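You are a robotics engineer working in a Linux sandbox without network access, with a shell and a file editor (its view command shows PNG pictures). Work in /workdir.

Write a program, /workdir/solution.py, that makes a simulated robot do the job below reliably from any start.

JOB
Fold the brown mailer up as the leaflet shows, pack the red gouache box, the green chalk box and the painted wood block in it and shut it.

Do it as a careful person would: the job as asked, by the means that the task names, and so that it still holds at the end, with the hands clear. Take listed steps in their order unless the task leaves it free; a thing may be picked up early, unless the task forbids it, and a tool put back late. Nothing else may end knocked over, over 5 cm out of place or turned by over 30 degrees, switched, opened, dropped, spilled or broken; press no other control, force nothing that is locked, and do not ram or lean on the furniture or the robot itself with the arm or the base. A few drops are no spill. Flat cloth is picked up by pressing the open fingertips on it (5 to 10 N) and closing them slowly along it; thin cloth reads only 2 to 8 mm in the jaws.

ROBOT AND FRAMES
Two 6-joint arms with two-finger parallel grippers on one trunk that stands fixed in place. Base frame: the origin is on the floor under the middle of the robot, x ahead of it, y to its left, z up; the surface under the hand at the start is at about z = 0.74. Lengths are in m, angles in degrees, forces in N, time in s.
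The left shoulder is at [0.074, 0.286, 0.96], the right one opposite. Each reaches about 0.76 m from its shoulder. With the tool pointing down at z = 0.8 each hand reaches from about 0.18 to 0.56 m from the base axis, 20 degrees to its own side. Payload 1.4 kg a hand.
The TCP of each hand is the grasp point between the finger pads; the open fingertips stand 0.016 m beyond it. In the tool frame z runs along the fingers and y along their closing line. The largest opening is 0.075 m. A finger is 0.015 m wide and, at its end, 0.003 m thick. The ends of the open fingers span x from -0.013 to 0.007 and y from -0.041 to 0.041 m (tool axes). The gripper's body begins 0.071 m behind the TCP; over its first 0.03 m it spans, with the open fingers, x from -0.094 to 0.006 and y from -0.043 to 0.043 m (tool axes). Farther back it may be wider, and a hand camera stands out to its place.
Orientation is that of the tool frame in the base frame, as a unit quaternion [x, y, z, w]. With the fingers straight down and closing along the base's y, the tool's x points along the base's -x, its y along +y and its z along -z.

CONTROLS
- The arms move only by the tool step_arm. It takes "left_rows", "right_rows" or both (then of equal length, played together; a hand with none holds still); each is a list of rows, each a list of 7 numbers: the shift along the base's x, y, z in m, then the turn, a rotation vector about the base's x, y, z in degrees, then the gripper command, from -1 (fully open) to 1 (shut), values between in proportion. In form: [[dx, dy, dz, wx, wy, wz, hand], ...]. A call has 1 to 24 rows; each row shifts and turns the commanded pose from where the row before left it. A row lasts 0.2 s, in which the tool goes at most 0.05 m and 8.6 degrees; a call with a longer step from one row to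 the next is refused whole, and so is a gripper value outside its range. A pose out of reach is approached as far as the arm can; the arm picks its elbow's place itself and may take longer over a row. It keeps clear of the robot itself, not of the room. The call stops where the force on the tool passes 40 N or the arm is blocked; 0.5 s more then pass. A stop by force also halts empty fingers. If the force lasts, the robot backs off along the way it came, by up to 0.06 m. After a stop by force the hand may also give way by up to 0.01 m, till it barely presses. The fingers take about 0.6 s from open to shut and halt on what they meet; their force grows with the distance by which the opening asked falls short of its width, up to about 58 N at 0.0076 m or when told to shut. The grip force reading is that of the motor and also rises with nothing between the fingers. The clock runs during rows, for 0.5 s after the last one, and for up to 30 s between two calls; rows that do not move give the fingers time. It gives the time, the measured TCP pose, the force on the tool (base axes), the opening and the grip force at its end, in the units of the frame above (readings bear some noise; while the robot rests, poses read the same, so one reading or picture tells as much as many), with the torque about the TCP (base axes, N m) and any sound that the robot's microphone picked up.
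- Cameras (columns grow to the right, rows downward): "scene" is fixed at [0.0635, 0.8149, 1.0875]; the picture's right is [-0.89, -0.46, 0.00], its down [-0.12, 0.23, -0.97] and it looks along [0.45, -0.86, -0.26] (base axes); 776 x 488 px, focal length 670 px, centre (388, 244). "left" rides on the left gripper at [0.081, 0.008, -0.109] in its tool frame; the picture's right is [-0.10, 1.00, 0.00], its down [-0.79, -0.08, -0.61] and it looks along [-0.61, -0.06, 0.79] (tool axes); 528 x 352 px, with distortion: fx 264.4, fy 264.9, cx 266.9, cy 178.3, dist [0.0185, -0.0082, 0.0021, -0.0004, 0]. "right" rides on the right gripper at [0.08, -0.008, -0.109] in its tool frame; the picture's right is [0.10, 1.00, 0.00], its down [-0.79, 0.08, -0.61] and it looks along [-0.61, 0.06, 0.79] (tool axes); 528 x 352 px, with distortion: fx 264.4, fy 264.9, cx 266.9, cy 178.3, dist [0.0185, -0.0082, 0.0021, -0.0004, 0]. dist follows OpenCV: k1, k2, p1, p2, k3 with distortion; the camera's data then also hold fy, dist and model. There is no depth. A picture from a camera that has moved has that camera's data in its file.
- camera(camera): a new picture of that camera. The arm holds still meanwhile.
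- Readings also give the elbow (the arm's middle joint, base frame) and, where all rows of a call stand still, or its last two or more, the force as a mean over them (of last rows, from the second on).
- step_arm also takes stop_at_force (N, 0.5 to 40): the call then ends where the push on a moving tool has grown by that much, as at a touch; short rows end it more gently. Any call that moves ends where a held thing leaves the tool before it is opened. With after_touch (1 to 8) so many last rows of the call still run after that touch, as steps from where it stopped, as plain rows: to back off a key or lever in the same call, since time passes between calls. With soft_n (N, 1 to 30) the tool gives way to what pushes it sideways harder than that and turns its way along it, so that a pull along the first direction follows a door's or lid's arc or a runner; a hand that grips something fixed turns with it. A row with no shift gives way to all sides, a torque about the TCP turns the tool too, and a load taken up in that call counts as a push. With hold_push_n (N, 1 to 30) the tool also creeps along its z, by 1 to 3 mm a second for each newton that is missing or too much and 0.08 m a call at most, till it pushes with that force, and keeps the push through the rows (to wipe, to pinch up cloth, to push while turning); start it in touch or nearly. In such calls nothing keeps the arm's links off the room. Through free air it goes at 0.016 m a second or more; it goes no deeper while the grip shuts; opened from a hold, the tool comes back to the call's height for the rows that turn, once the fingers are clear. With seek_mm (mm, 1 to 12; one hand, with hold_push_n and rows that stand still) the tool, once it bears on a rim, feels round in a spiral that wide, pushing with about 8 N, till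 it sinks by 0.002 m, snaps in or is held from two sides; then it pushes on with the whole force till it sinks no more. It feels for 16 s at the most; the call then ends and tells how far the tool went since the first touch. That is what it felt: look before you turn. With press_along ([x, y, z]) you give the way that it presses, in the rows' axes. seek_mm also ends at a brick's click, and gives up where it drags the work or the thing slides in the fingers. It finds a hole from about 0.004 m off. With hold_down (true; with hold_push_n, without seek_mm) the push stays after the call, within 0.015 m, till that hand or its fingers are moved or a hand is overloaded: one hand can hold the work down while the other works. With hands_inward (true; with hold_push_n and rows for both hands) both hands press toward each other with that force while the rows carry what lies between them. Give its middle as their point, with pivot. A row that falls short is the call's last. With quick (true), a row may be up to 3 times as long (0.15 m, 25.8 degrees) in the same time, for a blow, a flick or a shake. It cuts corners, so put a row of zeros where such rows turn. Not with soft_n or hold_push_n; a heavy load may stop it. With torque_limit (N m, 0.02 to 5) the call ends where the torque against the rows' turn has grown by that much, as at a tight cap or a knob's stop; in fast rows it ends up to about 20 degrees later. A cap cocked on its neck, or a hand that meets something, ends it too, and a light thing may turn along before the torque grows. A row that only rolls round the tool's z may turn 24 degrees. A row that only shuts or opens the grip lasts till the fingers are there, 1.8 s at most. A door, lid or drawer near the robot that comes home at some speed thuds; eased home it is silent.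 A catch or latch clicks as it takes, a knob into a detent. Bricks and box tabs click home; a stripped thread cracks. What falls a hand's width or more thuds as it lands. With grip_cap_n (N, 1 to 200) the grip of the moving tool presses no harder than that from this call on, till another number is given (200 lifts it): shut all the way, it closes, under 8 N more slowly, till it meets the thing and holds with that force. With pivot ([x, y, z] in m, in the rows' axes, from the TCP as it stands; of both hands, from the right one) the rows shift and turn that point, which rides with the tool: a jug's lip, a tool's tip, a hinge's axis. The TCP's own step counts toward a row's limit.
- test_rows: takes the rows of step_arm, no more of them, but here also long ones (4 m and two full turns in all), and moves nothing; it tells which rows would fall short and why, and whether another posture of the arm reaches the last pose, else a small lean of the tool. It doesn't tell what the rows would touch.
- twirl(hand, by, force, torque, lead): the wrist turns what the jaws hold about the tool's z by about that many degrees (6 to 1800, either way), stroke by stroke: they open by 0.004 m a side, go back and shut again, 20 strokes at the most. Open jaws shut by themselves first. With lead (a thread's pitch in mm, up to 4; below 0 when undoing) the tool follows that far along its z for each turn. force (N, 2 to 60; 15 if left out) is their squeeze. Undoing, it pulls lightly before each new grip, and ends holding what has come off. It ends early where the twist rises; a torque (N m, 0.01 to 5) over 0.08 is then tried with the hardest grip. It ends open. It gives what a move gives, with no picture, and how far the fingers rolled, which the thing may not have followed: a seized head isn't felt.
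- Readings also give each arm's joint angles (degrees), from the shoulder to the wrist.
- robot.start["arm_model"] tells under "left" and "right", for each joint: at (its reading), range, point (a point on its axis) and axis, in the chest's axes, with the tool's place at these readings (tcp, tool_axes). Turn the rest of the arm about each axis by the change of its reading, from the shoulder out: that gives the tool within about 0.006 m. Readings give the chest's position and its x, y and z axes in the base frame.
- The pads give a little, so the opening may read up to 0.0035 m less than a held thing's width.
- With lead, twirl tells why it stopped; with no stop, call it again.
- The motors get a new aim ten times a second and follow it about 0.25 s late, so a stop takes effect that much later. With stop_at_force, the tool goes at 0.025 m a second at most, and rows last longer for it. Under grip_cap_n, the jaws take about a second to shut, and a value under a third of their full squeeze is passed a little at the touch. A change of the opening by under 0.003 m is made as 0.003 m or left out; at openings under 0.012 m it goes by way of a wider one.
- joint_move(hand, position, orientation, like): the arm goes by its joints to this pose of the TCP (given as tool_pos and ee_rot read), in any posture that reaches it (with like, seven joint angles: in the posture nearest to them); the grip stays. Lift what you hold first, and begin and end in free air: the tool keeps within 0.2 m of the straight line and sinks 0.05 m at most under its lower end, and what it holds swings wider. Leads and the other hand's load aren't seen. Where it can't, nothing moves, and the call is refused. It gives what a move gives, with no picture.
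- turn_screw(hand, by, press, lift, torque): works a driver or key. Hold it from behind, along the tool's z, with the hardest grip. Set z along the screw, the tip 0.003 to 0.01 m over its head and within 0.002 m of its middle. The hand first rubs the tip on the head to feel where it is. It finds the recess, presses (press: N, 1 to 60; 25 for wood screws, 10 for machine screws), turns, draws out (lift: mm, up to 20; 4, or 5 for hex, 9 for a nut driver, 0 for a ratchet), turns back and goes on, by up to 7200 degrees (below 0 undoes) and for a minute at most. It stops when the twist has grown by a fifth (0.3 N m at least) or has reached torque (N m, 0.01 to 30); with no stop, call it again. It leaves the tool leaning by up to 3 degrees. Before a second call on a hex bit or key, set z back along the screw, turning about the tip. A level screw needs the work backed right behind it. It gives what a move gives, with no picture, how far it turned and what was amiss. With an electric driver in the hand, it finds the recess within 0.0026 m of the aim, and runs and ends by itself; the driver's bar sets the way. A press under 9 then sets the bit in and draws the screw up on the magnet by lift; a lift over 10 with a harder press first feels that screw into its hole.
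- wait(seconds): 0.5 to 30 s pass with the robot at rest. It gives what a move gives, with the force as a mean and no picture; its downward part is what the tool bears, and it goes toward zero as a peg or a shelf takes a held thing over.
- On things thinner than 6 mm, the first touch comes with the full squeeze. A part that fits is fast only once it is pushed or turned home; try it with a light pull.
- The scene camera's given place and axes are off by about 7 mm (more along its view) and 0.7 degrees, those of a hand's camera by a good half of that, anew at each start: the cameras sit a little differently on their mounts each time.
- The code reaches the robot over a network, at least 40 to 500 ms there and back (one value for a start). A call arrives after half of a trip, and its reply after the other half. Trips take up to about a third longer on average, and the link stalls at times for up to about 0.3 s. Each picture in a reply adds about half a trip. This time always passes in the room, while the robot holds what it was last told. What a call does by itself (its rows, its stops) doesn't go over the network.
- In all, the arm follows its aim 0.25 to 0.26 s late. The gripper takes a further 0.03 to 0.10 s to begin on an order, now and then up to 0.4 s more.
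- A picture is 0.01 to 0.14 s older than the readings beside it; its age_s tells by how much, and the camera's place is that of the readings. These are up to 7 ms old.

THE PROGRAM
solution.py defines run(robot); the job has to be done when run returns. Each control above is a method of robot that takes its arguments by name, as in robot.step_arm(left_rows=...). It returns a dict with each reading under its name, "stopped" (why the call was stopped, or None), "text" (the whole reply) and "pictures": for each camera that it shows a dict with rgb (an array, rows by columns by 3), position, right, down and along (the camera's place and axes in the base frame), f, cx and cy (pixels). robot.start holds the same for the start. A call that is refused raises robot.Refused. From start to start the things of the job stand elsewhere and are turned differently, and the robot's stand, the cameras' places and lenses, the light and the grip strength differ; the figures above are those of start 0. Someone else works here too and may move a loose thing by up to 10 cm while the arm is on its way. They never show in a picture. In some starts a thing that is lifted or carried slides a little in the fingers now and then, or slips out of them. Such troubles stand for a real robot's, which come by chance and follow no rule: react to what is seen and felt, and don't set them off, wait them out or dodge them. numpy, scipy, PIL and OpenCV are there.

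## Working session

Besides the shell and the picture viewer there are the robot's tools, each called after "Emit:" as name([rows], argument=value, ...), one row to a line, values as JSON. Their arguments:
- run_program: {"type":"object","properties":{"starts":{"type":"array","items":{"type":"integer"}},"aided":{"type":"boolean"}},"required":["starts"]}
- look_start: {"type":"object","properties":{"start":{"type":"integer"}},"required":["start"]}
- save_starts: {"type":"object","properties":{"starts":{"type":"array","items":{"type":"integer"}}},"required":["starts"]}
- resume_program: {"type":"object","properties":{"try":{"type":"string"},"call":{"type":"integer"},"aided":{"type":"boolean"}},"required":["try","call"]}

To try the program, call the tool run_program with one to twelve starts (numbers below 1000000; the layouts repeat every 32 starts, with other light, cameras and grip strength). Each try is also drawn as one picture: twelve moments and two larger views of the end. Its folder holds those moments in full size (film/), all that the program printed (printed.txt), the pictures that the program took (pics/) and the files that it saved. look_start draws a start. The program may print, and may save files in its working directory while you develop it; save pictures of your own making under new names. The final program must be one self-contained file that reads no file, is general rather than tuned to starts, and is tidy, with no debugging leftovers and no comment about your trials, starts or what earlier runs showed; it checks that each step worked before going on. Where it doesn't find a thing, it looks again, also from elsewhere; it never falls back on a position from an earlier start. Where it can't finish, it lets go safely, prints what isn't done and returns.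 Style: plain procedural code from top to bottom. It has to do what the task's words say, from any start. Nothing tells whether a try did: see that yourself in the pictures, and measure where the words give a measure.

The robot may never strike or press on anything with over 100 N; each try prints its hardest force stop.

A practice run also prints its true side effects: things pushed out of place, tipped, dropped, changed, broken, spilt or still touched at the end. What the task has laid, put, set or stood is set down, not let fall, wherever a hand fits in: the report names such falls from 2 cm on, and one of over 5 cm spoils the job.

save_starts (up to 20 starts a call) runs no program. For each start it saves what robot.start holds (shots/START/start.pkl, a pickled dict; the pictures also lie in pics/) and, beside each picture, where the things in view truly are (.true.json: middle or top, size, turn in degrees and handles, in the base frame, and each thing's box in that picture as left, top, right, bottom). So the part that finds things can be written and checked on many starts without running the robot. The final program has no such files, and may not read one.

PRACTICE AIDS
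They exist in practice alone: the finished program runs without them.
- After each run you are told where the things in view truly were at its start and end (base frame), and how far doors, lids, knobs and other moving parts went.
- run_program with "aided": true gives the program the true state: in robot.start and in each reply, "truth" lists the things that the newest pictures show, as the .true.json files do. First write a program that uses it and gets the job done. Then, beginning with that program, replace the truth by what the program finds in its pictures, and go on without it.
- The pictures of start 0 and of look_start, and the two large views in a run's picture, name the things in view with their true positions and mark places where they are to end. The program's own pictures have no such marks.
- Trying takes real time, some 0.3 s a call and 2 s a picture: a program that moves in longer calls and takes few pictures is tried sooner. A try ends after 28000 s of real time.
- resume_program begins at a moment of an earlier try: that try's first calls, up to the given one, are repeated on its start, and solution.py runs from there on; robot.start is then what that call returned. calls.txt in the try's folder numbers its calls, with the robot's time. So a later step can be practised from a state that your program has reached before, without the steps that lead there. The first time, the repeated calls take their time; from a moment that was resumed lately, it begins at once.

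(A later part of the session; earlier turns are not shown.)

View /workdir/v/a.png

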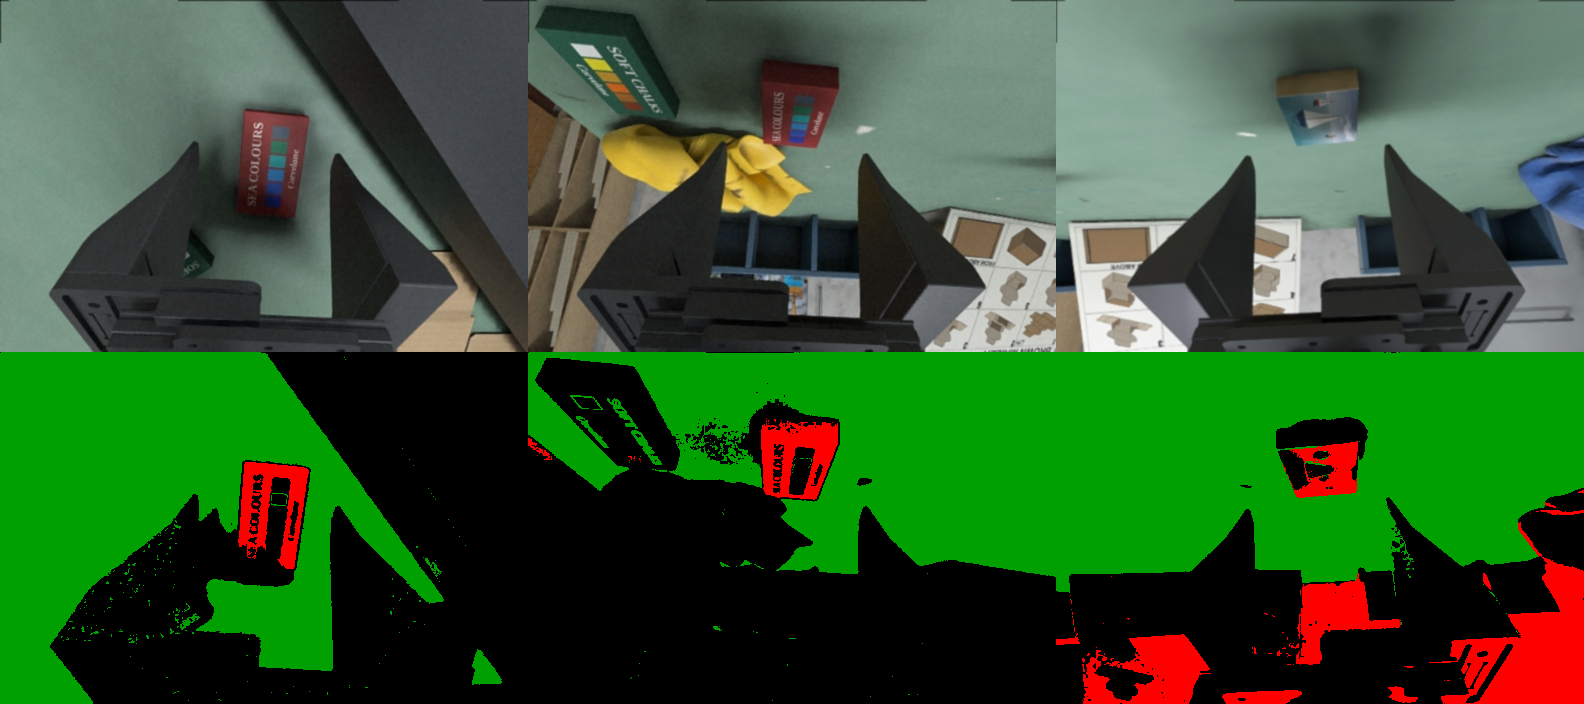

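```bash
cd /workdir; cat vision.py
```

```text
import cv2
from scipy.ndimage import map_coordinates
from scipy.optimize import least_squares
from motion import *

CARD = 3.0
BACKLASH = np.array([0.15, 0.07, 0, 0.1, 0.1, 0.15])
FINGER = np.array([(6.5, 6.5, -9), (6.5, 3.0, 16), (6.5, 0.5, 16), (-5, 0.5, 16), (-19, 1.1, 4)])
# length, width, height, and the share of the top that shows the item's main colour
ITEMS = {'red gouache box': (78, 46, 17, 0.72), 'green chalk box': (72, 42, 16, 0.5), 'painted wood block': (66, 50, 16, 0.9)}
MAP_CORNER, MAP_CELL, MAP_SIZE = np.array([0.0, -700]), 3.0, (300, 500)


def mirrored(half):
    return half + [(-u, v) for u, v in half[::-1]]


def mailer_panels():
    """name: parent, a point of the crease, its axis, outline. In the flat blank u runs along the front wall and v towards the lid."""
    panels = {'base': (None, (0, 0), (1, 0), mirrored([(90.7, -56.5), (90.7, 56.5)])),
              'front': ('base', (0, -56.5), (-1, 0), mirrored([(88.5, -125.2), (88.5, -56.5)])),
              'back': ('base', (0, 56.5), (1, 0), mirrored([(88.5, 56.5), (88.5, 125.7)])),
              'lid': ('back', (0, 125.7), (1, 0), mirrored([(81, 125.7), (81, 235.3)])),
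              'tuck': ('lid', (0, 235.3), (1, 0), mirrored([(77, 235.3), (77, 277), (74.5, 288), (66, 296), (55, 299)]))}
    ear = [(87.4, 60), (141, 61), (141, 107), (118, 121), (87.4, 123)]
    for side in (1, -1):
        for name, parent, crease, outline in [
                ('front ear', 'front', 87.4, [(u, -v) for u, v in ear]), ('back ear', 'back', 87.4, ear),
                ('outer', 'base', 90.7, [(90.7, -57.7), (159.8, -57.7), (159.8, 57.7), (90.7, 57.7)]),
                ('top', ('outer', side), 159.8, [(159.8, -57.7), (166.7, -53.5), (166.7, 53.5), (159.8, 57.7)]),
                ('inner', ('top', side), 166.7, [(166.7, -53.5), (235, -50.6), (235, -40), (237.5, -38), (237.5, -20), (235, -18),
                                                 (235, 18), (237.5, 20), (237.5, 38), (235, 40), (235, 50.6), (166.7, 53.5)]),
                ('wing', 'lid', 79.7, [(79.7, 128), (99.5, 132.7), (109, 138.3), (118.3, 146.2), (130.4, 159.3), (142, 175.5), (142, 208), (79.7, 230)])]:
            panels[name, side] = (parent, (side * crease, 0), (0, -side), [(side * u, v) for u, v in outline])
    return panels


def along_edges(corners, spacing, shortest=0):
    points, directions = [], []
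    for a, b in zip(corners, corners[1:]):
        length = np.linalg.norm(b - a)
        if length > shortest:
            count = max(1, int(length / spacing))
            points += [a + (b - a) * (i + 0.5) / count for i in range(count)]
            directions += [(b - a) / length] * count
    return np.array(points), np.array(directions)


def panel_edges():
    """For points along all panel edges: the panel's number, the point, the edge's direction and the way out of the panel."""
    parts = []
    for i, corners in enumerate(CORNERS):
        points, directions = along_edges(np.vstack([corners, corners[:1]]), 5, shortest=10)
        outward = np.cross(directions, [0, 0, 1])
        outward *= np.sign(((points - corners.mean(0)) * outward).sum())
        parts.append((np.full(len(points), i), points, directions, outward))
    return [np.concatenate(part) for part in zip(*parts)]


PANELS = mailer_panels()
CORNERS = [np.c_[outline, np.zeros(len(outline))] for *_, outline in PANELS.values()]
EDGES = panel_edges()


def panel_frames(pose, folds):
    """Rotations and shifts that take each panel from the flat blank to its place in the room."""
    frames = {None: (rot_z(pose[2]), np.array([pose[0], pose[1], TABLE + CARD / 2]))}
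    for name, (parent, point, axis, _) in PANELS.items():
        rot, shift = frames[parent]
        folded = rot @ turn_matrix(np.multiply([*axis, 0], folds[name])) if folds.get(name) else rot
        frames[name] = folded, shift + (rot - folded) @ [*point, 0]
    return [np.array(part[1:]) for part in zip(*frames.values())]


def placed(frames, panel, points):
    return np.einsum('nij,nj->ni', frames[0][panel], points) + frames[1][panel]


def given_camera(shot):
    return 1000 * np.array(shot['position']), turn_matrix(turn_vector(np.array([shot['right'], shot['down'], shot['along']]).T))


def start_arm(hand):
    pos, rot = read_pose(hand)
    eye, axes = given_camera(state['reply']['pictures'][HANDS[hand]])
    mount = rot.T @ (eye - pos), rot.T @ axes
    state[hand] = dict(offsets=np.zeros(6), shift=np.zeros(3), mount=mount, given_mount=mount)
    start_from_readings(hand)


def picture_from(hand, shot):
    arm = state[hand]
    eye, axes = given_camera(shot)
    rot = axes @ arm['given_mount'][1].T
    joints = inverse(hand, eye - rot @ arm['given_mount'][0], rot)[0] - BACKLASH * arm['heading']
    rgb = cv2.GaussianBlur(shot['rgb'].astype(np.float32), (0, 0), 0.7)
    warmth = (rgb[..., 0] - rgb[..., 1]) / (rgb.sum(2) + 20)
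    blueness = (rgb[..., 2] - rgb[..., 1]) / (rgb.sum(2) + 20)
    if 'table_colour' not in arm:
        lit = rgb.mean(2) > 70
        green = lit & (warmth + blueness < np.percentile((warmth + blueness)[lit], 8) + 0.04)
        arm['table_colour'] = np.median(warmth[green]), np.median(blueness[green])
    return dict(hand=hand, joints=joints, gap=read_gap(hand), rgb=rgb,
                warmth=(warmth - arm['table_colour'][0]) / 0.105, blueness=(blueness - arm['table_colour'][1]) / 0.105,
                lens=(shot['f'], shot.get('fy', shot['f']), shot['cx'], shot['cy'], *shot.get('dist', [0] * 5)))


def take_picture(hand):
    return picture_from(hand, state['robot'].camera(camera=HANDS[hand])['pictures'][HANDS[hand]])


def mounted(mount, change):
    return mount[0] + change[3:6], turn_matrix(change[:3]) @ mount[1]


def camera_of(picture, arm=None):
    arm = arm or state[picture['hand']]
    pos, rot = forward(picture['hand'], picture['joints'] + arm['offsets'])
    return pos + arm['shift'] + rot @ arm['mount'][0], rot @ arm['mount'][1], picture['lens']


def project(camera, points):
    pos, axes, (fx, fy, cx, cy, k1, k2, p1, p2, _) = camera
    local = (points - pos) @ axes
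    depth = np.maximum(local[..., 2], 1)
    x, y = local[..., 0] / depth, local[..., 1] / depth
    r = np.minimum(x * x + y * y, 2.5)
    bend = 1 + k1 * r + k2 * r * r
    x, y = x * bend + 2 * p1 * x * y + p2 * (r + 2 * x * x), y * bend + p1 * (r + 2 * y * y) + 2 * p2 * x * y
    return np.stack([fx * x + cx, fy * y + cy], -1)


def sample(image, pixels):
    return map_coordinates(image, [pixels[..., 1], pixels[..., 0]], order=1, cval=np.nan)


def across(camera, points, directions, outward):
    """Pixels of points on edges, and there the picture's unit normals to the edges."""
    pixels = project(camera, points)
    normals = (project(camera, points + directions) - pixels)[:, ::-1] * [1, -1]
    normals /= np.linalg.norm(normals, axis=1, keepdims=True) + 1e-9
    return pixels, normals * np.sign(((project(camera, points + outward) - pixels) * normals).sum(1, keepdims=True))


def profiles(image, pixels, normals, reach):
    return sample(image, pixels[:, None] + np.arange(-reach - 3, reach + 3.1, 0.5)[:, None] * normals[:, None])


def steepest(values, allowed, reach):
    """Place and height of the steepest allowed rise in each profile."""
    rise = np.nan_to_num(values[:, 8:-4] - values[:, 4:-8])
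    best = (rise * allowed).argmax(1).clip(1, rise.shape[1] - 2)
    rows = np.arange(len(best))
    a, b, c = rise[rows, best - 1], rise[rows, best], rise[rows, best + 1]
    return (best + np.clip((c - a) / (2 * (2 * b - a - c) + 1e-9), -1, 1)) / 2 - reach, b * allowed[rows, best]


def misses(camera, points, pixels, normals):
    return ((project(camera, points) - pixels) * normals).sum(1)


def find_finger_edges(picture, mount, reach):
    parts = []
    for side in (1, -1):
        points, directions = along_edges((FINGER + [0, picture['gap'] / 2, 0]) * [1, side, 1], 2.5)
        parts.append((points, directions, (points - [0, side * (picture['gap'] / 2 + 3), -15]) / 20))
    points, directions, outward = [np.vstack(part) for part in zip(*parts)]
    pixels, normals = across((*mount, picture['lens']), points, directions, outward)
    values = profiles(picture['rgb'].mean(2), pixels, normals, reach)
    shift, height = steepest(values, (values[:, :-12] < 85) & (values[:, 12:] > 1.6 * values[:, :-12]), reach)
    return points[height > 15], (pixels + shift[:, None] * normals)[height > 15], normals[height > 15]


def silhouette(camera, frames, shape):
    mask = np.zeros(shape, np.uint8)
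    for corners, rot, shift in zip(CORNERS, *frames):
        slab = np.vstack([corners + [0, 0, CARD / 2], corners - [0, 0, CARD / 2]]) @ rot.T + shift
        cv2.fillConvexPoly(mask, cv2.convexHull(np.int32(8 * project(camera, slab).clip(-3000, 3000))), 1, shift=3)
    return mask


def find_outline(picture, camera, frames, reach):
    """Where the mailer's outline really stands out against the table: panel, point on it, pixel, normal."""
    panel, points, directions, outward = EDGES
    turned = (frames[0], 0 * frames[1])
    directions, outward = placed(turned, panel, directions), placed(turned, panel, outward)
    middle = placed(frames, panel, points)
    pixels, normals = across(camera, middle, directions, outward)
    face = np.sign(((project(camera, middle + frames[0][panel, :, 2]) - pixels) * normals).sum(1))
    points = points + np.outer(face, [0, 0, CARD / 2])
    pixels = project(camera, placed(frames, panel, points))
    covered = silhouette(camera, frames, picture['warmth'].shape).astype(np.float32)
    clear = sample(covered, pixels + 2.5 * normals) + sample(covered, pixels + 5 * normals) < 0.1
    values = -profiles(picture['warmth'], pixels[clear], normals[clear], reach)
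    shift, height = steepest(values, (values[:, :-12] < -0.65) & (values[:, 12:] > -0.35), reach)
    found = np.flatnonzero(clear)[height > 0.3]
    return panel[found], points[found], pixels[found] + shift[height > 0.3, None] * normals[found], normals[found]


def map_points(up=0):
    cells = np.moveaxis(np.indices(MAP_SIZE), 0, -1) * MAP_CELL + MAP_CORNER
    return np.dstack([cells, np.full(MAP_SIZE, TABLE + up)])


def map_mask(polygons):
    mask = np.zeros(MAP_SIZE, np.uint8)
    for corners in polygons:
        cv2.fillPoly(mask, [np.int32(8 * (corners[:, :2] - MAP_CORNER)[:, ::-1] / MAP_CELL)], 1, shift=3)
    return mask


def footprint(pose, folds={}):
    return map_mask([corners @ rot.T + shift for corners, rot, shift in zip(CORNERS, *panel_frames(pose, folds))])


def search_blank(picture):
    """Best match of the flat blank in one picture: score (1 is perfect) and pose."""
    pixels = project(camera_of(picture), map_points())
    warmth, light = sample(picture['warmth'], pixels), sample(picture['rgb'].mean(2), pixels)
    seen = np.float32(1.0 * ((abs(warmth - 1) < 0.45) & (light > 55)) - ((warmth < 0.3) & (light > 55)))
    half, middle, best = 110, np.array(MAP_SIZE) // 2, (-1, None)
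    seen = np.pad(seen, half)
    for yaw in range(-180, 180, 4):
        inside = footprint([*(MAP_CORNER + middle * MAP_CELL), yaw])[middle[0] - half:middle[0] + half + 1, middle[1] - half:middle[1] + half + 1]
        inner, rim = inside - cv2.erode(inside, np.ones((17, 17))), cv2.dilate(inside, np.ones((17, 17))) - inside
        template = np.float32(inner / inner.sum() + inside / inside.sum() - 2.0 * rim / rim.sum()) / 4
        _, score, _, (j, i) = cv2.minMaxLoc(cv2.matchTemplate(seen, template, cv2.TM_CCORR))
        if score > best[0]:
            best = score, np.array([*(MAP_CORNER + MAP_CELL * np.array([i, j])), yaw])
    return best


def calibrate(views, pose):
    """Fits the blank's pose and both arms' joint offsets, places and camera mounts. views: a picture and a first guess of the pose in it.
    Also gives for each picture the number of outline points that agree."""
    def arms_of(x):
        return {hand: dict(offsets=own[:6], shift=own[12:], mount=mounted(state[hand]['given_mount'], own[6:12]))
                for hand, own in zip(HANDS, np.split(x[3:], 2))}

    def residuals(x):
        frames, arms, parts = panel_frames(x[:3], {}), arms_of(x), [x[3:] / np.tile(np.repeat([3, 3.5, 0.3, 3.5, 8], 3), 2)]
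        for picture, (panel, points, *found), fingers in zip(pictures, outlines, finger_edges):
            arm = arms[picture['hand']]
            parts.append(0.3 * misses(camera_of(picture, arm), placed(frames, panel, points), *found))
            parts.append(0.5 * misses((*arm['mount'], picture['lens']), *fingers))
        for picture in pictures[-2:]:
            arm = arms[picture['hand']]
            parts.append((forward(picture['hand'], picture['joints'] + arm['offsets'])[0] + arm['shift'] - forward(picture['hand'], picture['joints'])[0]) / 8)
        return np.concatenate(parts)

    x = np.r_[pose, np.zeros(30)]
    for reach, count in [(14, 2), (9, 2), (16, None), (9, None), (5, None), (3, None)]:
        pictures, arms = [picture for picture, _ in views[:count]], arms_of(x)
        outlines = [find_outline(picture, camera_of(picture, arms[picture['hand']]), panel_frames(guess if reach == 14 else x[:3], {}), reach)
                    for picture, guess in views[:count]]
        finger_edges = [find_finger_edges(picture, arms[picture['hand']]['mount'], reach) for picture in pictures]
        x = least_squares(residuals, x, loss='soft_l1', f_scale=max(reach / 8, 0.6), ftol=1e-4, x_scale='jac').x
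    frames, arms = panel_frames(x[:3], {}), arms_of(x)
    return x[:3], arms, [(abs(misses(camera_of(picture, arms[picture['hand']]), placed(frames, panel, points), *found)) < 2).sum()
                         for picture, (panel, points, *found) in zip(pictures, outlines)]


def fit_mailer(pictures, pose, folds, loose={}, reaches=(16, 9, 5, 3), doubt=(15, 15, 5)):
    """Refines the pose and the loose creases (name: doubt in degrees). Also gives the number of outline points that agree."""
    first = np.r_[pose, [folds.get(name, 0) for name in loose]]
    cameras = [camera_of(picture) for picture in pictures]
    frames_of = lambda x: panel_frames(x[:3], {**folds, **dict(zip(loose, x[3:]))})

    def residuals(x):
        frames = frames_of(x)
        errors = [0.3 * misses(camera, placed(frames, panel, points), *found) for camera, (panel, points, *found) in zip(cameras, outlines)]
        return np.concatenate([(x - first) / np.r_[doubt, list(loose.values())], *errors])

    x = first
    for reach in reaches:
        outlines = [find_outline(picture, camera, frames_of(x), reach) for picture, camera in zip(pictures, cameras)]
        fit = least_squares(residuals, x, loss='soft_l1', f_scale=max(reach / 16, 0.4), ftol=1e-4)
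        x = fit.x
    return x[:3], {**folds, **dict(zip(loose, x[3:]))}, int((abs(fit.fun[len(x):]) < 0.75).sum())


def card_coloured(picture):
    return (abs(picture['warmth'] - 1.15) < 0.55) & (picture['blueness'] < -0.22) & (picture['rgb'].mean(2) > 30)


def bare_table(picture):
    return (abs(picture['warmth']) < 0.4) & (abs(picture['blueness']) < 0.3) & (picture['rgb'].mean(2) > 45)


def before_table(picture):
    """Pixels that have the table behind them. Elsewhere the floor and the furniture may look like card."""
    mask = np.zeros(picture['warmth'].shape, np.uint8)
    pos, axes, _ = camera = camera_of(picture)
    points = map_points()[state['table']]
    points = points[(points - pos) @ axes[:, 2] > 60]
    columns, rows = np.int32(project(camera, points).round()).T
    inside = (columns >= 0) & (columns < mask.shape[1]) & (rows >= 0) & (rows < mask.shape[0])
    mask[rows[inside], columns[inside]] = 1
    return cv2.morphologyEx(mask, cv2.MORPH_CLOSE, np.ones((9, 9))) > 0


def card_or_table(picture):
    return np.float32(card_coloured(picture) & before_table(picture)) - bare_table(picture)


def search_mailer(pictures, pose, folds, loose):
    """Coarse match of the mailer's silhouette, by its pose and the loose creases, starting from what is expected."""
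    views = [(camera_of(picture), card_or_table(picture)) for picture in pictures]
    expected = x = np.r_[[folds.get(name, 0) for name in loose], pose]

    def match(x):
        frames = panel_frames(x[-3:], {**folds, **dict(zip(loose, x))})
        return sum(seen[silhouette(camera, frames, seen.shape) > 0].sum() for camera, seen in views) - 3 * abs(x - expected).sum()

    for step in (24, 12, 12, 6, 3):
        for i, way in enumerate(np.diag([1] * len(loose) + [1, 1, 0.3])):
            trials = x + np.outer(step * np.arange(-4, 5), way)
            x = max((trial for trial in trials if i >= len(loose) or -15 < trial[i] < 125), key=match, default=x)
    return x[-3:], {**folds, **dict(zip(loose, x))}


def nearest_panels(camera, frames, rays):
    """For every second pixel, the number (from 1) of the panel that is seen there."""
    nearness, panels = np.zeros(rays.shape[:2], np.float32), np.zeros(rays.shape[:2], np.uint8)
    for number, (corners, rot, shift) in enumerate(zip(CORNERS, *frames), 1):
        outline = np.int32(4 * project(camera, corners @ rot.T + shift).clip(-3000, 3000))
        inside = cv2.fillPoly(np.zeros_like(panels), [outline], 1, shift=3) > 0
        near = rays @ rot[:, 2] / ((shift - camera[0]) @ rot[:, 2])
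        inside &= near > nearness
        nearness[inside], panels[inside] = near[inside], number
    return panels


def search_crease(pictures, pose, folds, name):
    """The angle of one crease at which the silhouette matches and each panel is evenly lit. This also tells card in front of card."""
    angles = np.arange(-6, 121, 6)
    scores, shapes = np.zeros(len(angles)), [panel_frames(pose, {**folds, name: angle}) for angle in angles]
    for picture in pictures:
        _, axes, (fx, fy, cx, cy, *_) = camera = camera_of(picture)
        rows, columns = np.indices(picture['warmth'].shape)[:, ::2, ::2]
        rays = np.dstack([(columns - cx) / fx, (rows - cy) / fy, np.ones(rows.shape)]) @ axes.T
        card, seen, light = card_coloured(picture)[::2, ::2], card_or_table(picture)[::2, ::2], np.log(picture['rgb'].mean(2)[::2, ::2] + 10)
        for i, frames in enumerate(shapes):
            panels = nearest_panels(camera, frames, rays)
            panel, lit = panels[card & (panels > 0)], light[card & (panels > 0)]
            mean = np.bincount(panel, lit) / np.maximum(np.bincount(panel), 1)
            scores[i] += seen[panels > 0].sum() - 2 * np.minimum(abs(lit - mean[panel]), 0.6).sum()
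    return float(angles[scores.argmax()])


def table_seen(pictures):
    """Map of the places at which some picture shows the bare table."""
    seen = np.zeros(MAP_SIZE, bool)
    for picture in pictures:
        seen |= sample(np.float32(bare_table(picture)), project(camera_of(picture), map_points())) > 0.9
    return seen


def looks_like(item, picture, in_box):
    warmth, blueness, light = picture['warmth'], picture['blueness'], picture['rgb'].mean(2)
    if item == 'red gouache box':
        return (warmth > 2) & (blueness > -0.5) & (light > 25)
    if item == 'green chalk box':
        return (warmth < (-0.3 if in_box else -0.6)) & (blueness < 0.6) & (blueness > -0.8) & (light > 20)
    table = np.float32(bare_table(picture))
    table_light = cv2.GaussianBlur(light * table, (0, 0), 15) / (cv2.GaussianBlur(table, (0, 0), 15) + 0.01)
    return (blueness > 0.3) & (blueness < 1.6) & (warmth < 0.9) & (light > np.maximum(0.7 * table_light, 60))


def search_item(item, picture, near, radius, floor=0):
    """Best match of an item's top around a place, if it lies this high above the table: score (1 is usual) and pose."""
    length, width, height, coloured = ITEMS[item]
    grid = lambda half: np.moveaxis(np.indices((2 * half + 1,) * 2) - half, 0, -1) * MAP_CELL
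    cells = grid(int(radius / MAP_CELL) + 25) + near[:2]
    pixels = project(camera_of(picture), np.insert(cells, 2, TABLE + floor + height, axis=2))
    alike = np.nan_to_num(sample(np.float32(looks_like(item, picture, floor > 0)), pixels))
    foreign = alike + np.nan_to_num(sample(np.float32(~bare_table(picture)), pixels), nan=1) * (0 if floor else 0.5)
    best = -1, None
    for yaw in range(0, 180, 6):
        outside = (abs(grid(25) @ rot_z(yaw)[:2, :2]) - [length / 2, width / 2]).max(2)
        inside, rim = np.float32((outside < 0) * (1 + (outside > -9))), np.float32((outside > 3) & (outside < 27))
        scores = cv2.matchTemplate(alike, inside / inside.sum(), cv2.TM_CCORR) - cv2.matchTemplate(foreign, rim / rim.sum(), cv2.TM_CCORR)
        _, score, _, (j, i) = cv2.minMaxLoc(scores / coloured)
        if score > best[0]:
            best = score, np.r_[cells[i + 25, j + 25], yaw]
    return best


def fit_item(item, picture, pose, floor=0):
    """Refines an item's pose on its outline. Also gives the share of the outline that agrees."""
    length, width, height, _ = ITEMS[item]
    corners = np.array([(1, 1, 0), (-1, 1, 0), (-1, -1, 0), (1, -1, 0), (1, 1, 0)]) * [length / 2, width / 2, 0]
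    points, directions = along_edges(corners, 4)
    outward = np.cross(directions, [0, 0, 1])
    camera, colour = camera_of(picture), np.log(picture['rgb'] + 30)
    lying = lambda pose, points: points @ rot_z(pose[2]).T + [*pose[:2], TABLE + floor]
    points[:, 2] = height * (((camera[0] - lying(pose, points)) * (outward @ rot_z(pose[2]).T)).sum(1) < 0)
    for reach in (9, 5, 3):
        pixels, normals = across(camera, lying(pose, points), directions @ rot_z(pose[2]).T, outward @ rot_z(pose[2]).T)
        values = np.stack([profiles(colour[..., i], pixels, normals, reach) for i in range(3)], -1)
        values = values - values[:, -1:]
        values = -np.minimum(np.linalg.norm(values - 0.7 * values.mean(2, keepdims=True), axis=2), 0.4)
        shift, rise = steepest(values, values[:, 12:] > -0.08, reach)
        found = rise > 0.04
        target = (pixels + shift[:, None] * normals)[found], normals[found]
        fit = least_squares(lambda x: np.r_[(x - pose) / 15, misses(camera, lying(x, points[found]), *target)], pose, loss='cauchy', f_scale=reach / 4)
        pose = fit.x
    return pose, (abs(fit.fun[3:]) < 2).sum() / len(points)
```

```bash
cd /workdir; cat devrun.py wrapper.py; cat summ; grep -h -E "lost|slid|missed" runs/06[3-6]*/printed.txt | cut -c1-160 | head -30
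```

```text
"""dev wrapper for the real simulator (and the stand-in)"""
import os,time,pickle,traceback,numpy as np
np.set_printoptions(precision=1,suppress=True,linewidth=200)
import steps
from steps import *
SH={'front wall':'F','back wall':'B','lid':'Lid','tuck flap':'T','left ':'l','right ':'r','front ear':'fe','back ear':'be','outer wall':'O','wall top':'t','inner wall':'I','lid wing':'W'}
def short(n):
    n=n[13:]
    for a,b in SH.items():
        if n==a or (a not in('lid',) and a in n): n=n.replace(a,b)
    return n
def truth(): return state['reply'].get('truth') or []
def true_of(name):
    for t in truth():
        if t['name']==name: return np.array([t['centre'][0]*1000,t['centre'][1]*1000,t['yaw']])
def box_truth(): return true_of('brown mailer')
def true_folds():
    o={}
    for t in truth():
        n=t['name'][13:]
        if 'now' in t and t['name'].startswith('brown mailer '):
            s=1 if n.startswith('right') else -1 if n.startswith('left') else 0; n=n.split(' ',1)[1] if s else n
            n={'front wall':'front','back wall':'back','tuck flap':'tuck','outer wall':'outer','wall top':'top','inner wall':'inner','lid wing':'wing'}.get(n,n); o[(n,s) if s else n]=t['now']
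    return o
LAST={}; SHOW=[0]; EXACT=[]
def note(tag,hand=None):
    o='%3d %3.0f %-6s'%(state['robot'].ncalls,state['reply']['time'],tag); Rb=rot_z(wrap(state['box'][2],90)) if 'box' in state else np.eye(3); I=lambda v:'('+','.join('%d'%round(x) for x in v)+')'
    for h in ([hand] if hand in(1,-1) else list(HANDS) if hand==2 else []):
        p,R=read_tip(h); a=state[h]['aim']; m=np.array([1,h,1])
        o+=' %s e%s w%.0f F%s g%.0f'%(HANDS[h][0],I((p-a['at'])@Rb*m),np.linalg.norm(turn_vector(R@a['rot'].T)),I(reading(h,'contact_force')@Rb*m),read_gap(h))
    for t in truth():
        if 'now' in t and abs(t['now']-LAST.get(t['name'],0))>1.5: o+=' %s=%d'%(short(t['name']),round(t['now'])); LAST[t['name']]=t['now']
    if EXACT and tag=='crest': T=true_folds(); o+=' |'+' '.join('%.1f'%T[n,-hand] if (n,-hand) in T else '-' for n in('outer','top','inner'))+'|'
    b=box_truth()
    if b is not None and 'box' in state:
        d=b-state['box']; d[2]=wrap(d[2])
        if np.abs(d-LAST.get('box',0)).max()>1: o+=' box'+I(d); LAST['box']=d
    for t in truth():
        if t['name']=='brown mailer' and t.get('tilt'): o+=' tilt%d'%t['tilt']
    if state.get('margin',99)<6: o+=' margin%d'%state['margin']
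    state['margin']=99; r=state['robot']
    o+=' '.join(getattr(r,'heard',[])); r.heard=[]
    if type(r).__name__=='Sim':
        if getattr(r,'clear',999)<45: o+=' CLEAR%d'%r.clear
        r.clear=999; t=r.touch; r.touch={}; g={}
        for (a,b),f in t.items():
            if f>.3 and (hand not in(1,-1) or a.startswith(HANDS[hand]) or 'finger' not in a or b not in('base',)):
                k=a[0]+a.split()[-1].replace('finger','f').split('.')[0]+'|'+(short(' '*13+b) if 'finger' not in b else b); g[k]=max(g.get(k,0),f)
        o+='  {'+' '.join('%s %.0f'%x for x in g.items() if x[1]>SHOW[0])+'}'
        o+=' <'+' '.join('%s|%s %.0f'%(short(' '*13+a),short(' '*13+b),f) for (a,b),f in getattr(r,'cards',{}).items() if f>max(1,SHOW[0]))+'>'; r.cards={(0,0):0}
    print(o,flush=True)
import motion
steps.note=motion.note=note
class Proxy:
    def __init__(s,r,n): s.r=r; s.ncalls=n; s.heard=[]; s.Refused=r.Refused; s.start=r.start
    def call(s,name,**kw):
        assert time.time()-T0[0]<LIMIT[0],'out of real time'
        o=getattr(s.r,name)(**kw); s.ncalls+=1
        if name=='camera': SEEN.append(o.get('truth') or [])
        s.heard+=[' ['+l[:70]+']' for l in o['text'].split('\n') if any(w in l.lower() for w in('sound','hear','microphone','click','thud','snap'))]; return o
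    def step_arm(s,**k): return s.call('step_arm',**k)
    def camera(s,**k): return s.call('camera',**k)
    def test_rows(s,**k): return s.call('test_rows',**k)
    def wait(s,**k): return s.call('wait',**k)
    def joint_move(s,**k): return s.call('joint_move',**k)
def begin(robot,resume=None):
    state.clear(); LAST.clear(); hooks()
    if resume:
        n,st=pickle.load(open('/workdir/runs/%s/%s.pkl'%resume,'rb')); state.update(st,robot=Proxy(robot,n))
        for h in HANDS: state[h]['aim'].setdefault('contact',np.zeros(3)); state[h]['command']=(*state[h]['command'][:2],state[h]['aim']['gap'])
        if 'truth' in robot.start: state['reply']['truth']=robot.start['truth']
    else:
        state.update(robot=robot if type(robot).__name__=='Sim' else Proxy(robot,0),reply=robot.start)
        for h in HANDS:
            if robot.start['pictures']: start_arm(h)
            else: state[h]=dict(offsets=np.zeros(6),shift=np.zeros(3)); start_from_readings(h)
def keep(): return {k:(dict(v,pictures={}) if k=='reply' else v) for k,v in state.items() if k not in('robot','dev') and not callable(v)}
def mark(name):
    pickle.dump((state['robot'].ncalls,keep()),open(name+'.pkl','wb')); print('MARK',name,'call',state['robot'].ncalls,'real %.0f'%(time.time()-T0[0]))
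T0=[0]; LIMIT=[9000]
def guarded(robot,f,resume=None):
    T0[0]=time.time(); begin(robot,resume)
    try: f()
    except Exception: print(traceback.format_exc()[-900:]); mark('failed')
    finally: print('\n'*3000)
def snap(hand=None):
    return state['robot'].camera(camera=HANDS.get(hand,'scene'))
# stand-in
def local(s,exact=True):
    begin(s)
    if exact:
        for h in HANDS: state[h]['offsets']=s.off[HANDS[h]].copy(); start_from_readings(h)
        state['box']=box_truth()
def save(name):
    s=state['robot']; pickle.dump((s.snapshot(),s.vis,keep()),open('/workdir/states/'+name,'wb'))
def load(name):
    from sim import Sim
    snap,vis,st=pickle.load(open('/workdir/states/'+name,'rb')); s=Sim.__new__(Sim); s.__dict__.update(snap); s.vis=vis; s.film=[]; s.hook=None; s.filmdt=None
    state.clear(); state.update(st,robot=s); hooks(); return s
FAR=[(.33,-.45,0),(.5,-.45,0),(.45,.52,0)]
def look(loose,name=None,**kw):
    pics=look_at_box(loose,**kw); T=true_folds(); note('look')
    print('      agree',state['agree'],' '.join('%s %.0f/%s'%(k if isinstance(k,str) else k[0]+'%+d'%k[1],state['folds'][k],'%.0f'%T[k] if k in T else '?') for k in loose))
    if name: pickle.dump((pics,T,box_truth(),{k:v for k,v in state.items() if k not in('robot','dev')}),open(name+'.pics','wb'))
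def known():
    state['folds'].update(true_folds())
def preset(folds,box=(.4,0,-90),**kw):
    """stand-in with creases already set: name -> (largest angle, angle now)"""
    from sim import Sim
    import mujoco
    s=Sim(15,mailer=box,items=kw.pop('items',FAR),render=kw.pop('render',False),**kw)
    for h in HANDS: pass
    local(s); move_both({h:[key(h,-40,230,150,20,20)] for h in HANDS})
    for n,(mx,now) in folds.items():
        for c in [c for c in s.cr if c==n or c.split(' ',1)[-1]==n]:
            i=s.cr.index(c); s.amax[i]=np.radians(mx); s.d.qpos[s.ca[i]]=np.radians(now); s.rest[i]=max(np.radians(now*.84),.57*np.radians(mx)-.15); s.anchor[i]=np.radians(now)+.02
    mujoco.mj_forward(s.m,s.d); pause(.5); state['box']=box_truth(); state['folds']=true_folds(); note('preset'); return s
WALLS={'front wall':(160,89),'back wall':(162,90),'tuck flap':(70,10)}
EARS=dict(WALLS,**{'front ear':(160,85),'back ear':(145,82)})
def full(tag='full',cams=(None,1,-1)):
    T={}
    for c in cams:
        for t in snap(c).get('truth') or []: T[t['name']]=t
    state['reply']['truth']=list(T.values()); LAST.clear(); note(tag)
TRAY=dict(WALLS,**{'front wall':(142,90),'back wall':(142,90),'front ear':(160,90),'back ear':(145,90),'outer wall':(92,90),'wall top':(90,90),'inner wall':(125,90)})
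STACK=[(.405,0,0,.0032),(.405,0,0,.0204),(.405,0,0,.0366)]

SEEN=[]; OVERRIDE=[]; SCENE=[]
def merge(n):
    T={t['name']:t for t in truth()}
    for L in SEEN[-n:]: T.update({t['name']:t for t in L})
    if T: state['reply']['truth']=list(T.values())
def nm(k): return k if isinstance(k,str) else k[0]+'%+d'%k[1]
def dump(tag,*data):
    if type(state['robot']).__name__!='Sim': pickle.dump((*data,{k:v for k,v in keep().items() if k not in('table','work area','reply')}),open('%s%03d.pics'%(tag,state['robot'].ncalls),'wb'))
def half(p): return dict(p,rgb=cv2.imencode('.jpg',np.uint8(p['rgb'].round()),[1,98,cv2.IMWRITE_JPEG_SAMPLING_FACTOR,cv2.IMWRITE_JPEG_SAMPLING_FACTOR_444])[1],warmth=0,blueness=0)
def whole_pic(p):
    rgb=np.float32(cv2.imdecode(p['rgb'],1)); c=state[p['hand']]['table_colour']; S=rgb.sum(2)+20
    return dict(p,rgb=rgb,warmth=((rgb[...,0]-rgb[...,1])/S-c[0])/.105,blueness=((rgb[...,2]-rgb[...,1])/S-c[1])/.105)
def looked(pics,loose,pose,folds,agree,n):
    merge(len(pics)); T=true_folds(); B=box_truth(); dump('look',list(map(half,pics)),loose,T,B); bad=''
    txt=' '.join('%s %.0f/%s'%(nm(k),folds[k],'%.0f'%T[k] if k in T else '?') for k in loose)
    if B is not None:
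        d=pose-B; d[2]=wrap(d[2]); txt+=' err%s'%d
        if np.hypot(*d[:2])>18 or abs(d[2])>5: bad=' WRONG POSE'; pose=B.copy() if OVERRIDE else pose
    for k in loose:
        if k in T and abs(T[k]-folds[k])>15: bad+=' WRONG '+nm(k); folds[k]=T[k] if OVERRIDE else folds[k]
    if SCENE and type(state['robot']).__name__!='Sim': snap(); merge(1)
    state['box']=pose; note('look'); print('         agree %d/%d'%(agree,n),txt,bad,flush=True); return pose,folds
def item_err(item,pose):
    t=true_of(item)
    if t is None: return '?'
    d=pose-t; d[2]=wrap(d[2],180); return str(d)
def hovered(item,score,pic,grip): merge(1); dump('item',half(pic),item,true_of(item)); print('         %s score %.2f at %s err %s grip %s'%(item[:5],score,state['items'][item],item_err(item,state['items'][item]),np.array(grip)))
def packed(item,score,pose,pic):
    merge(1); dump('in',half(pic),item,true_of(item)); t=true_of(item); B=box_truth()
    print('         %s score %.2f err %s'%(item[:5],score,item_err(item,pose)),'' if t is None or B is None else 'from box %s'%np.r_[(t-B)[:2],wrap(t[2]-B[2]-90,180)],[(round(x['centre'][2]*1000-740),x.get('tilt',0)) for x in truth() if x['name']==item])
def surveyed():
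    merge(4); print('         edge',state['edge'],'far',state['far'],'lid hand',state['lid_hand'],'box',state['box'],*['%s %.2f %s'%(i[:3],s,item_err(i,p)) for i,(s,p) in state['found'].items()])
    m=np.dstack([state['table']*120,state['table']*120+state['work area']*100,state['work area']*100]).astype('u1')
    for p in state['items'].values(): m[distance_to(p)<25]=255
    cv2.imwrite('map.png',m[::-1,::-1])
def hooks(): state.update(looked=looked,hovered=hovered,boxed=packed,surveyed=surveyed)
TAGS='survey cleared turn edge back front box ears+1 ears-1 side+1 side-1 red gre pai tuck wing+1 wing-1 shut'.split()
def whole(first=None,last=None,tries=None):
    for name,(what,*job) in list(zip(TAGS,jobs()))[TAGS.index(first) if first else 0:TAGS.index(last)+1 if last else None]:
        print('==',name); EXACT[:]=[1]*name.startswith('side'); SCENE[:]=[1]*(name[:4] in('tuck','wing','shut')); need(persist(*job),what); mark(name)
    if not last: withdraw(); full('end')
def which(robot,cands):
    """the (run, mark) whose reply is the one that this resumed run starts with"""
    for c in cands:
        n,st=pickle.load(open('/workdir/runs/%s/%s.pkl'%c[:2],'rb'))
        if np.allclose(st['reply']['left_tool_pos'],robot.start['left_tool_pos'],atol=6e-4) and abs(st['reply']['time']-robot.start['time'])<1: return c
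    raise SystemExit('no mark fits')
def resumed(robot,cands,tries=1):
    c=which(robot,cands); print('began',time.strftime('%X'),c); guarded(robot,lambda:whole(*c[2:],tries=tries),c[:2])
import sys; sys.path.insert(0,'/workdir')
from devrun import *
def run(robot): guarded(robot,lambda:whole())
#!/bin/bash
# summ run : one line per start + troubles
for d in runs/$1_start*; do echo "${d#runs/}: $(grep MARK $d/printed.txt | tail -1 | cut -c1-40) looks/job: $(grep -v '^$' $d/printed.txt | awk '/^== /{if(j)printf "%s=%d ",j,n; j=$2;n=0} / (look|seen) /{n++} END{printf "%s=%d",j,n}')"; grep -E "Trying|Trouble|WRONG|Error" $d/printed.txt | sed 's/^ */      /' | cut -c1-${W:-130}; done
Trying again: the fingers missed the lid
Trying again: the fingers missed the lid
Trying again: the fingers missed the lid
Trying again: the fingers missed the lid
Trying again: the fingers missed the lid
Trying again: the fingers missed the lid
Trying again: the fingers missed the lid
Trying again: the fingers missed the lid
Trying again: the fingers missed the lid
Trying again: the fingers missed the lid
328 702 missed r e(-4,4,-1) w1 F(1,-1,2) g1
333 708 lost 0.58
330 705 lost 0.40 margin-1
340 724 slid   r e(-5,2,-7) w1 F(-1,0,-2) g0
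 57  72 slid   r e(-1,3,-1) w1 F(1,-1,-2) g0 margin-3
 78 100 slid   r e(-1,1,-1) w1 F(0,-1,-2) g0 margin-3
 99 129 slid   r e(-2,2,-1) w1 F(0,-1,-2) g0 margin-3
112 149 lost 0.60
126 170 lost 0.58
140 192 lost 0.59
485 979 lost 0.59
314 690 missed r e(-1,0,-3) w0 F(1,1,-1) g11
```

```bash
cd /workdir; ./seg 066 80 tuck | cut -c1-170; ./seg 066 88 tuck | cut -c1-170; ./seg 066 87 cleared | cut -c1-170
```

```text
== tuck
379 796 look  
         agree 909/1 tuck 8/3 err[0.3 1.6 0.8] 
381 806 clamp  r e(-3,1,-6) w1 F(0,2,4) g3 box(0,1,-3)
383 813 swept  l e(18,-1,26) w7 F(-1,2,9) g0 rW=4 T=71 box(-3,0,-1)
384 815 dwelt  l e(23,-1,24) w8 F(-2,1,10) g0 T=73
386 820 free   l e(1,1,-4) w0 F(-2,0,-1) g0 rW=1 T=38 box(-1,1,-2)
393 825 look   box(1,-1,-1)
         agree 956/1 tuck 40/38 err[-1.   1.1  0.7] 
395 836 clamp  r e(-2,1,-8) w1 F(-1,1,4) g3 box(0,1,-3)
397 843 swept  l e(-2,10,-23) w5 F(0,1,2) g0 T=50 box(2,2,-4)
398 845 dwelt  l e(2,10,-19) w4 F(0,1,2) g0
400 850 free   l e(1,0,-5) w0 F(-3,-2,0) g0 rW=-1 T=37
407 855 look   box(0,-1,-1)
         agree 974/1 tuck 36/37 err[0.3 0.9 0.8] 
409 866 clamp  r e(-1,0,-6) w1 F(0,1,3) g3 rW=1 box(1,1,-3)
411 873 swept  l e(-6,4,-18) w4 F(-1,0,2) g0 T=131
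412 875 dwelt  l e(-4,4,-17) w3 F(-2,0,3) g0 box(3,2,-4)
414 880 free   l e(5,0,0) w0 F(-2,-1,0) g0 T=72
421 886 look   box(1,-1,-1)
         agree 1018/1 tuck 73/72 err[-0.6  1.2  1.5] 
423 894 front  l e(-1,2,-7) w1 F(-1,3,5) g3
425 900 centred l e(0,-1,-3) w0 F(0,0,-2) g0 box(-2,0,-1)
432 904 look   box(0,-1,-2)
         agree 1028/1 tuck 71/71 err[0.4 1.2 1.6] 
MARK tuck call 432 real 1118
== tuck
366 836 look   box(-3,1,-1)
         agree 911/1 tuck 4/8 err[ 2.6 -0.8  0.5] 
368 847 clamp  r e(-4,1,-6) w1 F(0,2,4) g3 box(-3,4,-4)
370 855 swept  l e(-6,5,-15) w4 F(-1,1,2) g0 T=129 Lid=1 box(-3,6,-4)
371 857 dwelt  l e(-2,5,-12) w3 F(-2,1,3) g0
373 862 free   l e(-1,-1,-1) w0 F(-2,-1,0) g0 T=72
380 868 look   box(-1,2,-1)
         agree 1074/1 tuck 72/72 err[ 0.9 -1.6  0.5] 
382 878 front  r e(-1,0,-2) w1 F(0,2,4) g3
384 884 centred r e(-1,5,-1) w1 F(-2,0,-1) g9 box(-2,-1,-1)
391 889 look   box(-1,2,0)
         agree 1052/1 tuck 72/71 err[ 1.4 -1.9 -0.4] 
MARK tuck call 391 real 1084
== cleared
         edge 129.0 far 648.0 lid hand -1 box [ 317.7  165.9 -131.3] red 0.84 [-5.2 -7.2 -0.5] gre 0.94 [-12.   -8.2  -0.2] pai 0.96 [ 0.5  0.2 -0.2]
 57  72 slid   r e(-1,3,-1) w1 F(1,-1,-2) g0 margin-3
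 78 100 slid   r e(-1,1,-1) w1 F(0,-1,-2) g0 margin-3
 99 129 slid   r e(-2,2,-1) w1 F(0,-1,-2) g0 margin-3
112 149 lost 0.60
126 170 lost 0.58
140 192 lost 0.59
154 214 hover  r e(-1,-4,0) w1 F(0,3,0) g75
         red g score 0.64 at [ 214.2 -167.2   43.6] err [-10.8  -3.2  -0.4] grip [ 43.9 -21. ]
155 221 grasp  r e(-3,1,-1) w0 F(1,-1,4) g45
159 230 parked r e(3,-3,-4) w1 F(0,0,-1) g75 margin0
163 235 hover  r e(0,-5,0) w1 F(0,2,1) g75 margin0
         green score 1.18 at [ 338.5 -157.2  174.8] err [-12.5  -3.2   0.8] grip [-6.2 15. ]
164 242 grasp  r e(-1,2,-2) w1 F(-1,2,4) g41
168 251 parked r e(8,-3,2) w2 F(0,-1,-1) g75
MARK cleared call 168 real 247
```

```bash
cd /workdir; for d in runs/06[356]_start*; do echo -n "${d#runs/}: "; awk '/^== tuck/{p=1} /^== wing/{p=0} p' $d/printed.txt | grep -E "swept|dwelt|agree" | sed -E 's/.*(swept|dwelt) +[lr] (e\([^)]*\)).*( T=[0-9]+).*/\1\2\3/; s/.*(swept|dwelt) +[lr] (e\([^)]*\)).*/\1\2/; s/.*agree [0-9]+\/[0-9] (tuck [^ ]*).*/[\1]/' | tr '\n' ' ' | cut -c1-330; echo; done
```

```text
063_start57: 
063_start58: [tuck 1/5] swepte(-2,5,-12) T=131 dwelte(0,5,-12) [tuck 76/72] 

063_start59: [tuck 3/6] swepte(-2,5,-11) T=130 dwelte(0,5,-11) [tuck 70/71] 

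063_start60: [tuck -0/?] swepte(-5,5,-18) T=135 dwelte(-4,5,-18) [tuck 79/76] 

063_start61: [tuck 3/8] swepte(-6,7,-15) T=132 dwelte(-5,7,-15) [tuck 79/74] 

063_start62: [tuck 5/7] swepte(-3,5,-10) T=134 dwelte(-1,5,-10) [tuck 77/74] 

063_start63: [tuck 2/7] swepte(-4,5,-17) T=132 dwelte(-3,5,-17) [tuck 78/74] 

063_start64: [tuck 1/6] swepte(0,3,-8) T=126 dwelte(1,3,-8) [tuck 73/70] 

063_start65: [tuck 6/7] swepte(-4,5,-14) T=133 dwelte(-2,6,-14) [tuck 76/73] 

063_start66: [tuck 3/6] swepte(-5,5,-13) T=126 dwelte(-1,5,-11) [tuck 73/69] 

063_start67: [tuck 2/8] swepte(-6,5,-16) T=136 dwelte(-3,5,-15) [tuck 80/76] [tuck 78/75] 

063_start68: [tuck 5/7] swepte(-4,5,-15) T=135 dwelte(-2,6,-15) [tuck 80/75] 

065_start57: [tuck 2/6] swepte(-4,4,-12) T=129 dwelte(-2,5,-12) [tuck 74/73] 

065_start69: [tuck -0/6] swepte(-3,5,-12) T=130 dwelte(-1,5,-12) [tuck 75/72] 

065_start70: [tuck 3/4] swepte(-5,6,-13) T=130 dwelte(-3,6,-12) [tuck 74/72] 

065_start71: [tuck 1/4] [tuck 6/4] [tuck 7/4] [tuck 7/4] [tuck 7/4] [tuck 6/4] [tuck 6/4] [tuck 6/4] [tuck 5/4] [tuck 7/4] [tuck 7/4] [tuck 7/4] [tuck 7/4] [tuck 6/4] [tuck 7/4] [tuck 6/4] [tuck 7/4] [tuck 7/4] [tuck 7/4] 

065_start72: [tuck 2/6] swepte(-3,6,-15) T=132 dwelte(1,6,-14) [tuck 71/72] 

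065_start73: [tuck 3/4] swepte(-4,6,-15) T=131 dwelte(-2,7,-14) [tuck 74/72] 

065_start74: [tuck -4/4] swepte(-7,7,-15) T=130 dwelte(-3,6,-13) [tuck 73/72] 

065_start75: [tuck 7/7] swepte(-4,5,-13) T=128 dwelte(-3,5,-14) [tuck 73/71] 

065_start76: [tuck -2/7] swepte(-4,5,-13) T=126 dwelte(-2,5,-12) [tuck 72/70] 

065_start77: [tuck 2/6] swepte(-5,8,-17) T=133 dwelte(-3,8,-16) [tuck 76/74] 

065_start78: [tuck 2/7] swepte(-4,3,-11) T=133 dwelte(-2,3,-11) [tuck 75/73] 

065_start79: [tuck -3/5] swepte(-4,4,-10) T=129 dwelte(-1,5,-10) [tuck 75/71] 

066_start71: [tuck 7/8] swepte(-4,6,-14) T=126 dwelte(-3,6,-14) [tuck 74/70] 

066_start80: [tuck 8/3] swepte(18,-1,26) T=71 dwelte(23,-1,24) T=73 [tuck 40/38] swepte(-2,10,-23) T=50 dwelte(2,10,-19) [tuck 36/37] swepte(-6,4,-18) T=131 dwelte(-4,4,-17) [tuck 73/72] [tuck 71/71] 

066_start81: [tuck 8/8] swepte(-5,6,-15) T=134 dwelte(-3,7,-14) [tuck 76/74] 

066_start82: [tuck 11/8] swepte(-3,6,-15) T=134 dwelte(-1,6,-15) [tuck 79/74] 

066_start83: [tuck 6/8] swepte(-1,4,-13) T=132 dwelte(0,5,-13) [tuck 80/73] 

066_start84: [tuck 9/4] swepte(-4,6,-15) T=132 dwelte(-2,6,-15) [tuck 74/72] 

066_start85: [tuck 16/8] swepte(-6,6,-17) T=134 dwelte(-6,6,-17) [tuck 75/74] 

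066_start86: [tuck 13/10] swepte(-4,3,-11) T=126 dwelte(-1,4,-10) [tuck 69/69] 

066_start87: [tuck 12/7] swepte(-6,7,-17) T=131 dwelte(-2,7,-15) [tuck 75/72] 

066_start88: [tuck 4/8] swepte(-6,5,-15) T=129 dwelte(-2,5,-12) [tuck 72/72] [tuck 72/71] 

066_start89: [tuck 12/6] swepte(-3,5,-11) T=129 dwelte(-2,5,-11) [tuck 73/72] 

066_start90: [tuck 2/4] swepte(-4,6,-13) T=130 dwelte(-2,7,-13) [tuck 78/72] 
```

```bash
cd /workdir; grep -l slid runs/06*/printed.txt; for f in $(grep -l slid runs/06*/printed.txt); do echo $f; grep -B6 -A8 slid $f | cut -c1-150 | head -24; done; ls runs/066_start87 | head -50; sed -n 50,62p runs/066_start87/calls.txt | cut -c1-300
```

```text
runs/065_start74/printed.txt
runs/066_start87/printed.txt
runs/065_start74/printed.txt
MARK red call 323 real 993
== gre
326 696 look   box(-7,1,-2)
         agree 455/1  err[ 7.2 -1.3  1.8] 
330 705 lost 0.40 margin-1
339 722 STOP stopped in row 20 (right hand): the arm was blocked; the commanded pos margin-8
340 724 slid   r e(-5,2,-7) w1 F(-1,0,-2) g0
347 732 hover  r e(7,0,9) w2 F(-4,2,0) g75
         green score 1.28 at [ 509.2 -292.9  112.6] err [ 8.2 -4.9  1.6] grip [-67.2   3. ]
348 739 grasp  r e(6,1,4) w1 F(0,0,5) g41
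352 747 parked r e(14,1,8) w3 F(0,1,0) g75
356 750 regain l e(3,0,0) w1 F(-2,2,-2) g0
357 751 regain r e(3,0,-1) w1 F(2,-1,0) g0
357 751 look  
         agree 461/1  err[ 6.8 -2.2  1.7] 
runs/066_start87/printed.txt
== survey
 36  38 agree [208 229 148 186 187 213 163 192 122 161 116 192 113 136 165 187  91  74 161 206]
 36  38 survey box(2,2,0)
MARK survey call 36 real 52
== cleared
         edge 129.0 far 648.0 lid hand -1 box [ 317.7  165.9 -131.3] red 0.84 [-5.2 -7.2 -0.5] gre 0.94 [-12.   -8.2  -0.2] pai 0.96 [ 0.5  0.2 -0.2]
 57  72 slid   r e(-1,3,-1) w1 F(1,-1,-2) g0 margin-3
 78 100 slid   r e(-1,1,-1) w1 F(0,-1,-2) g0 margin-3
 99 129 slid   r e(-2,2,-1) w1 F(0,-1,-2) g0 margin-3
112 149 lost 0.60
126 170 lost 0.58
140 192 lost 0.59
154 214 hover  r e(-1,-4,0) w1 F(0,3,0) g75
         red g score 0.64 at [ 214.2 -167.2   43.6] err [-10.8  -3.2  -0.4] grip [ 43.9 -21. ]
155 221 grasp  r e(-3,1,-1) w0 F(1,-1,4) g45
159 230 parked r e(3,-3,-4) w1 F(0,0,-1) g75 margin0
163 235 hover  r e(0,-5,0) w1 F(0,2,1) g75 margin0
back.pkl
box.pkl
calls.txt
cleared.pkl
ears+1.pkl
ears-1.pkl
edge.pkl
film
film.png
front.pkl
gre.pkl
in440.pics
in459.pics
in504.pics
item154.pics
item163.pics
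item429.pics
item448.pics
item468.pics
item473.pics
item493.pics
look211.pics
look236.pics
look248.pics
look259.pics
look292.pics
look322.pics
look328.pics
look340.pics
look352.pics
look378.pics
look384.pics
look396.pics
look406.pics
look422.pics
look425.pics
look438.pics
look444.pics
look457.pics
look463.pics
look481.pics
look502.pics
look511.pics
look525.pics
look542.pics
look559.pics
look566.pics
look581.pics
map.png
pai.pkl
50 58.1 s test_rows
51 58.2 s test_rows
52 58.4 s test_rows
53 58.5 s test_rows
54 58.6 s test_rows
55 64.1 s step_arm
56 69.7 s step_arm
57 71.6 s step_arm
58 73.2 s step_arm
59 73.4 s camera
60 73.6 s camera
61 76.8 s step_arm
62 77.0 s camera
```

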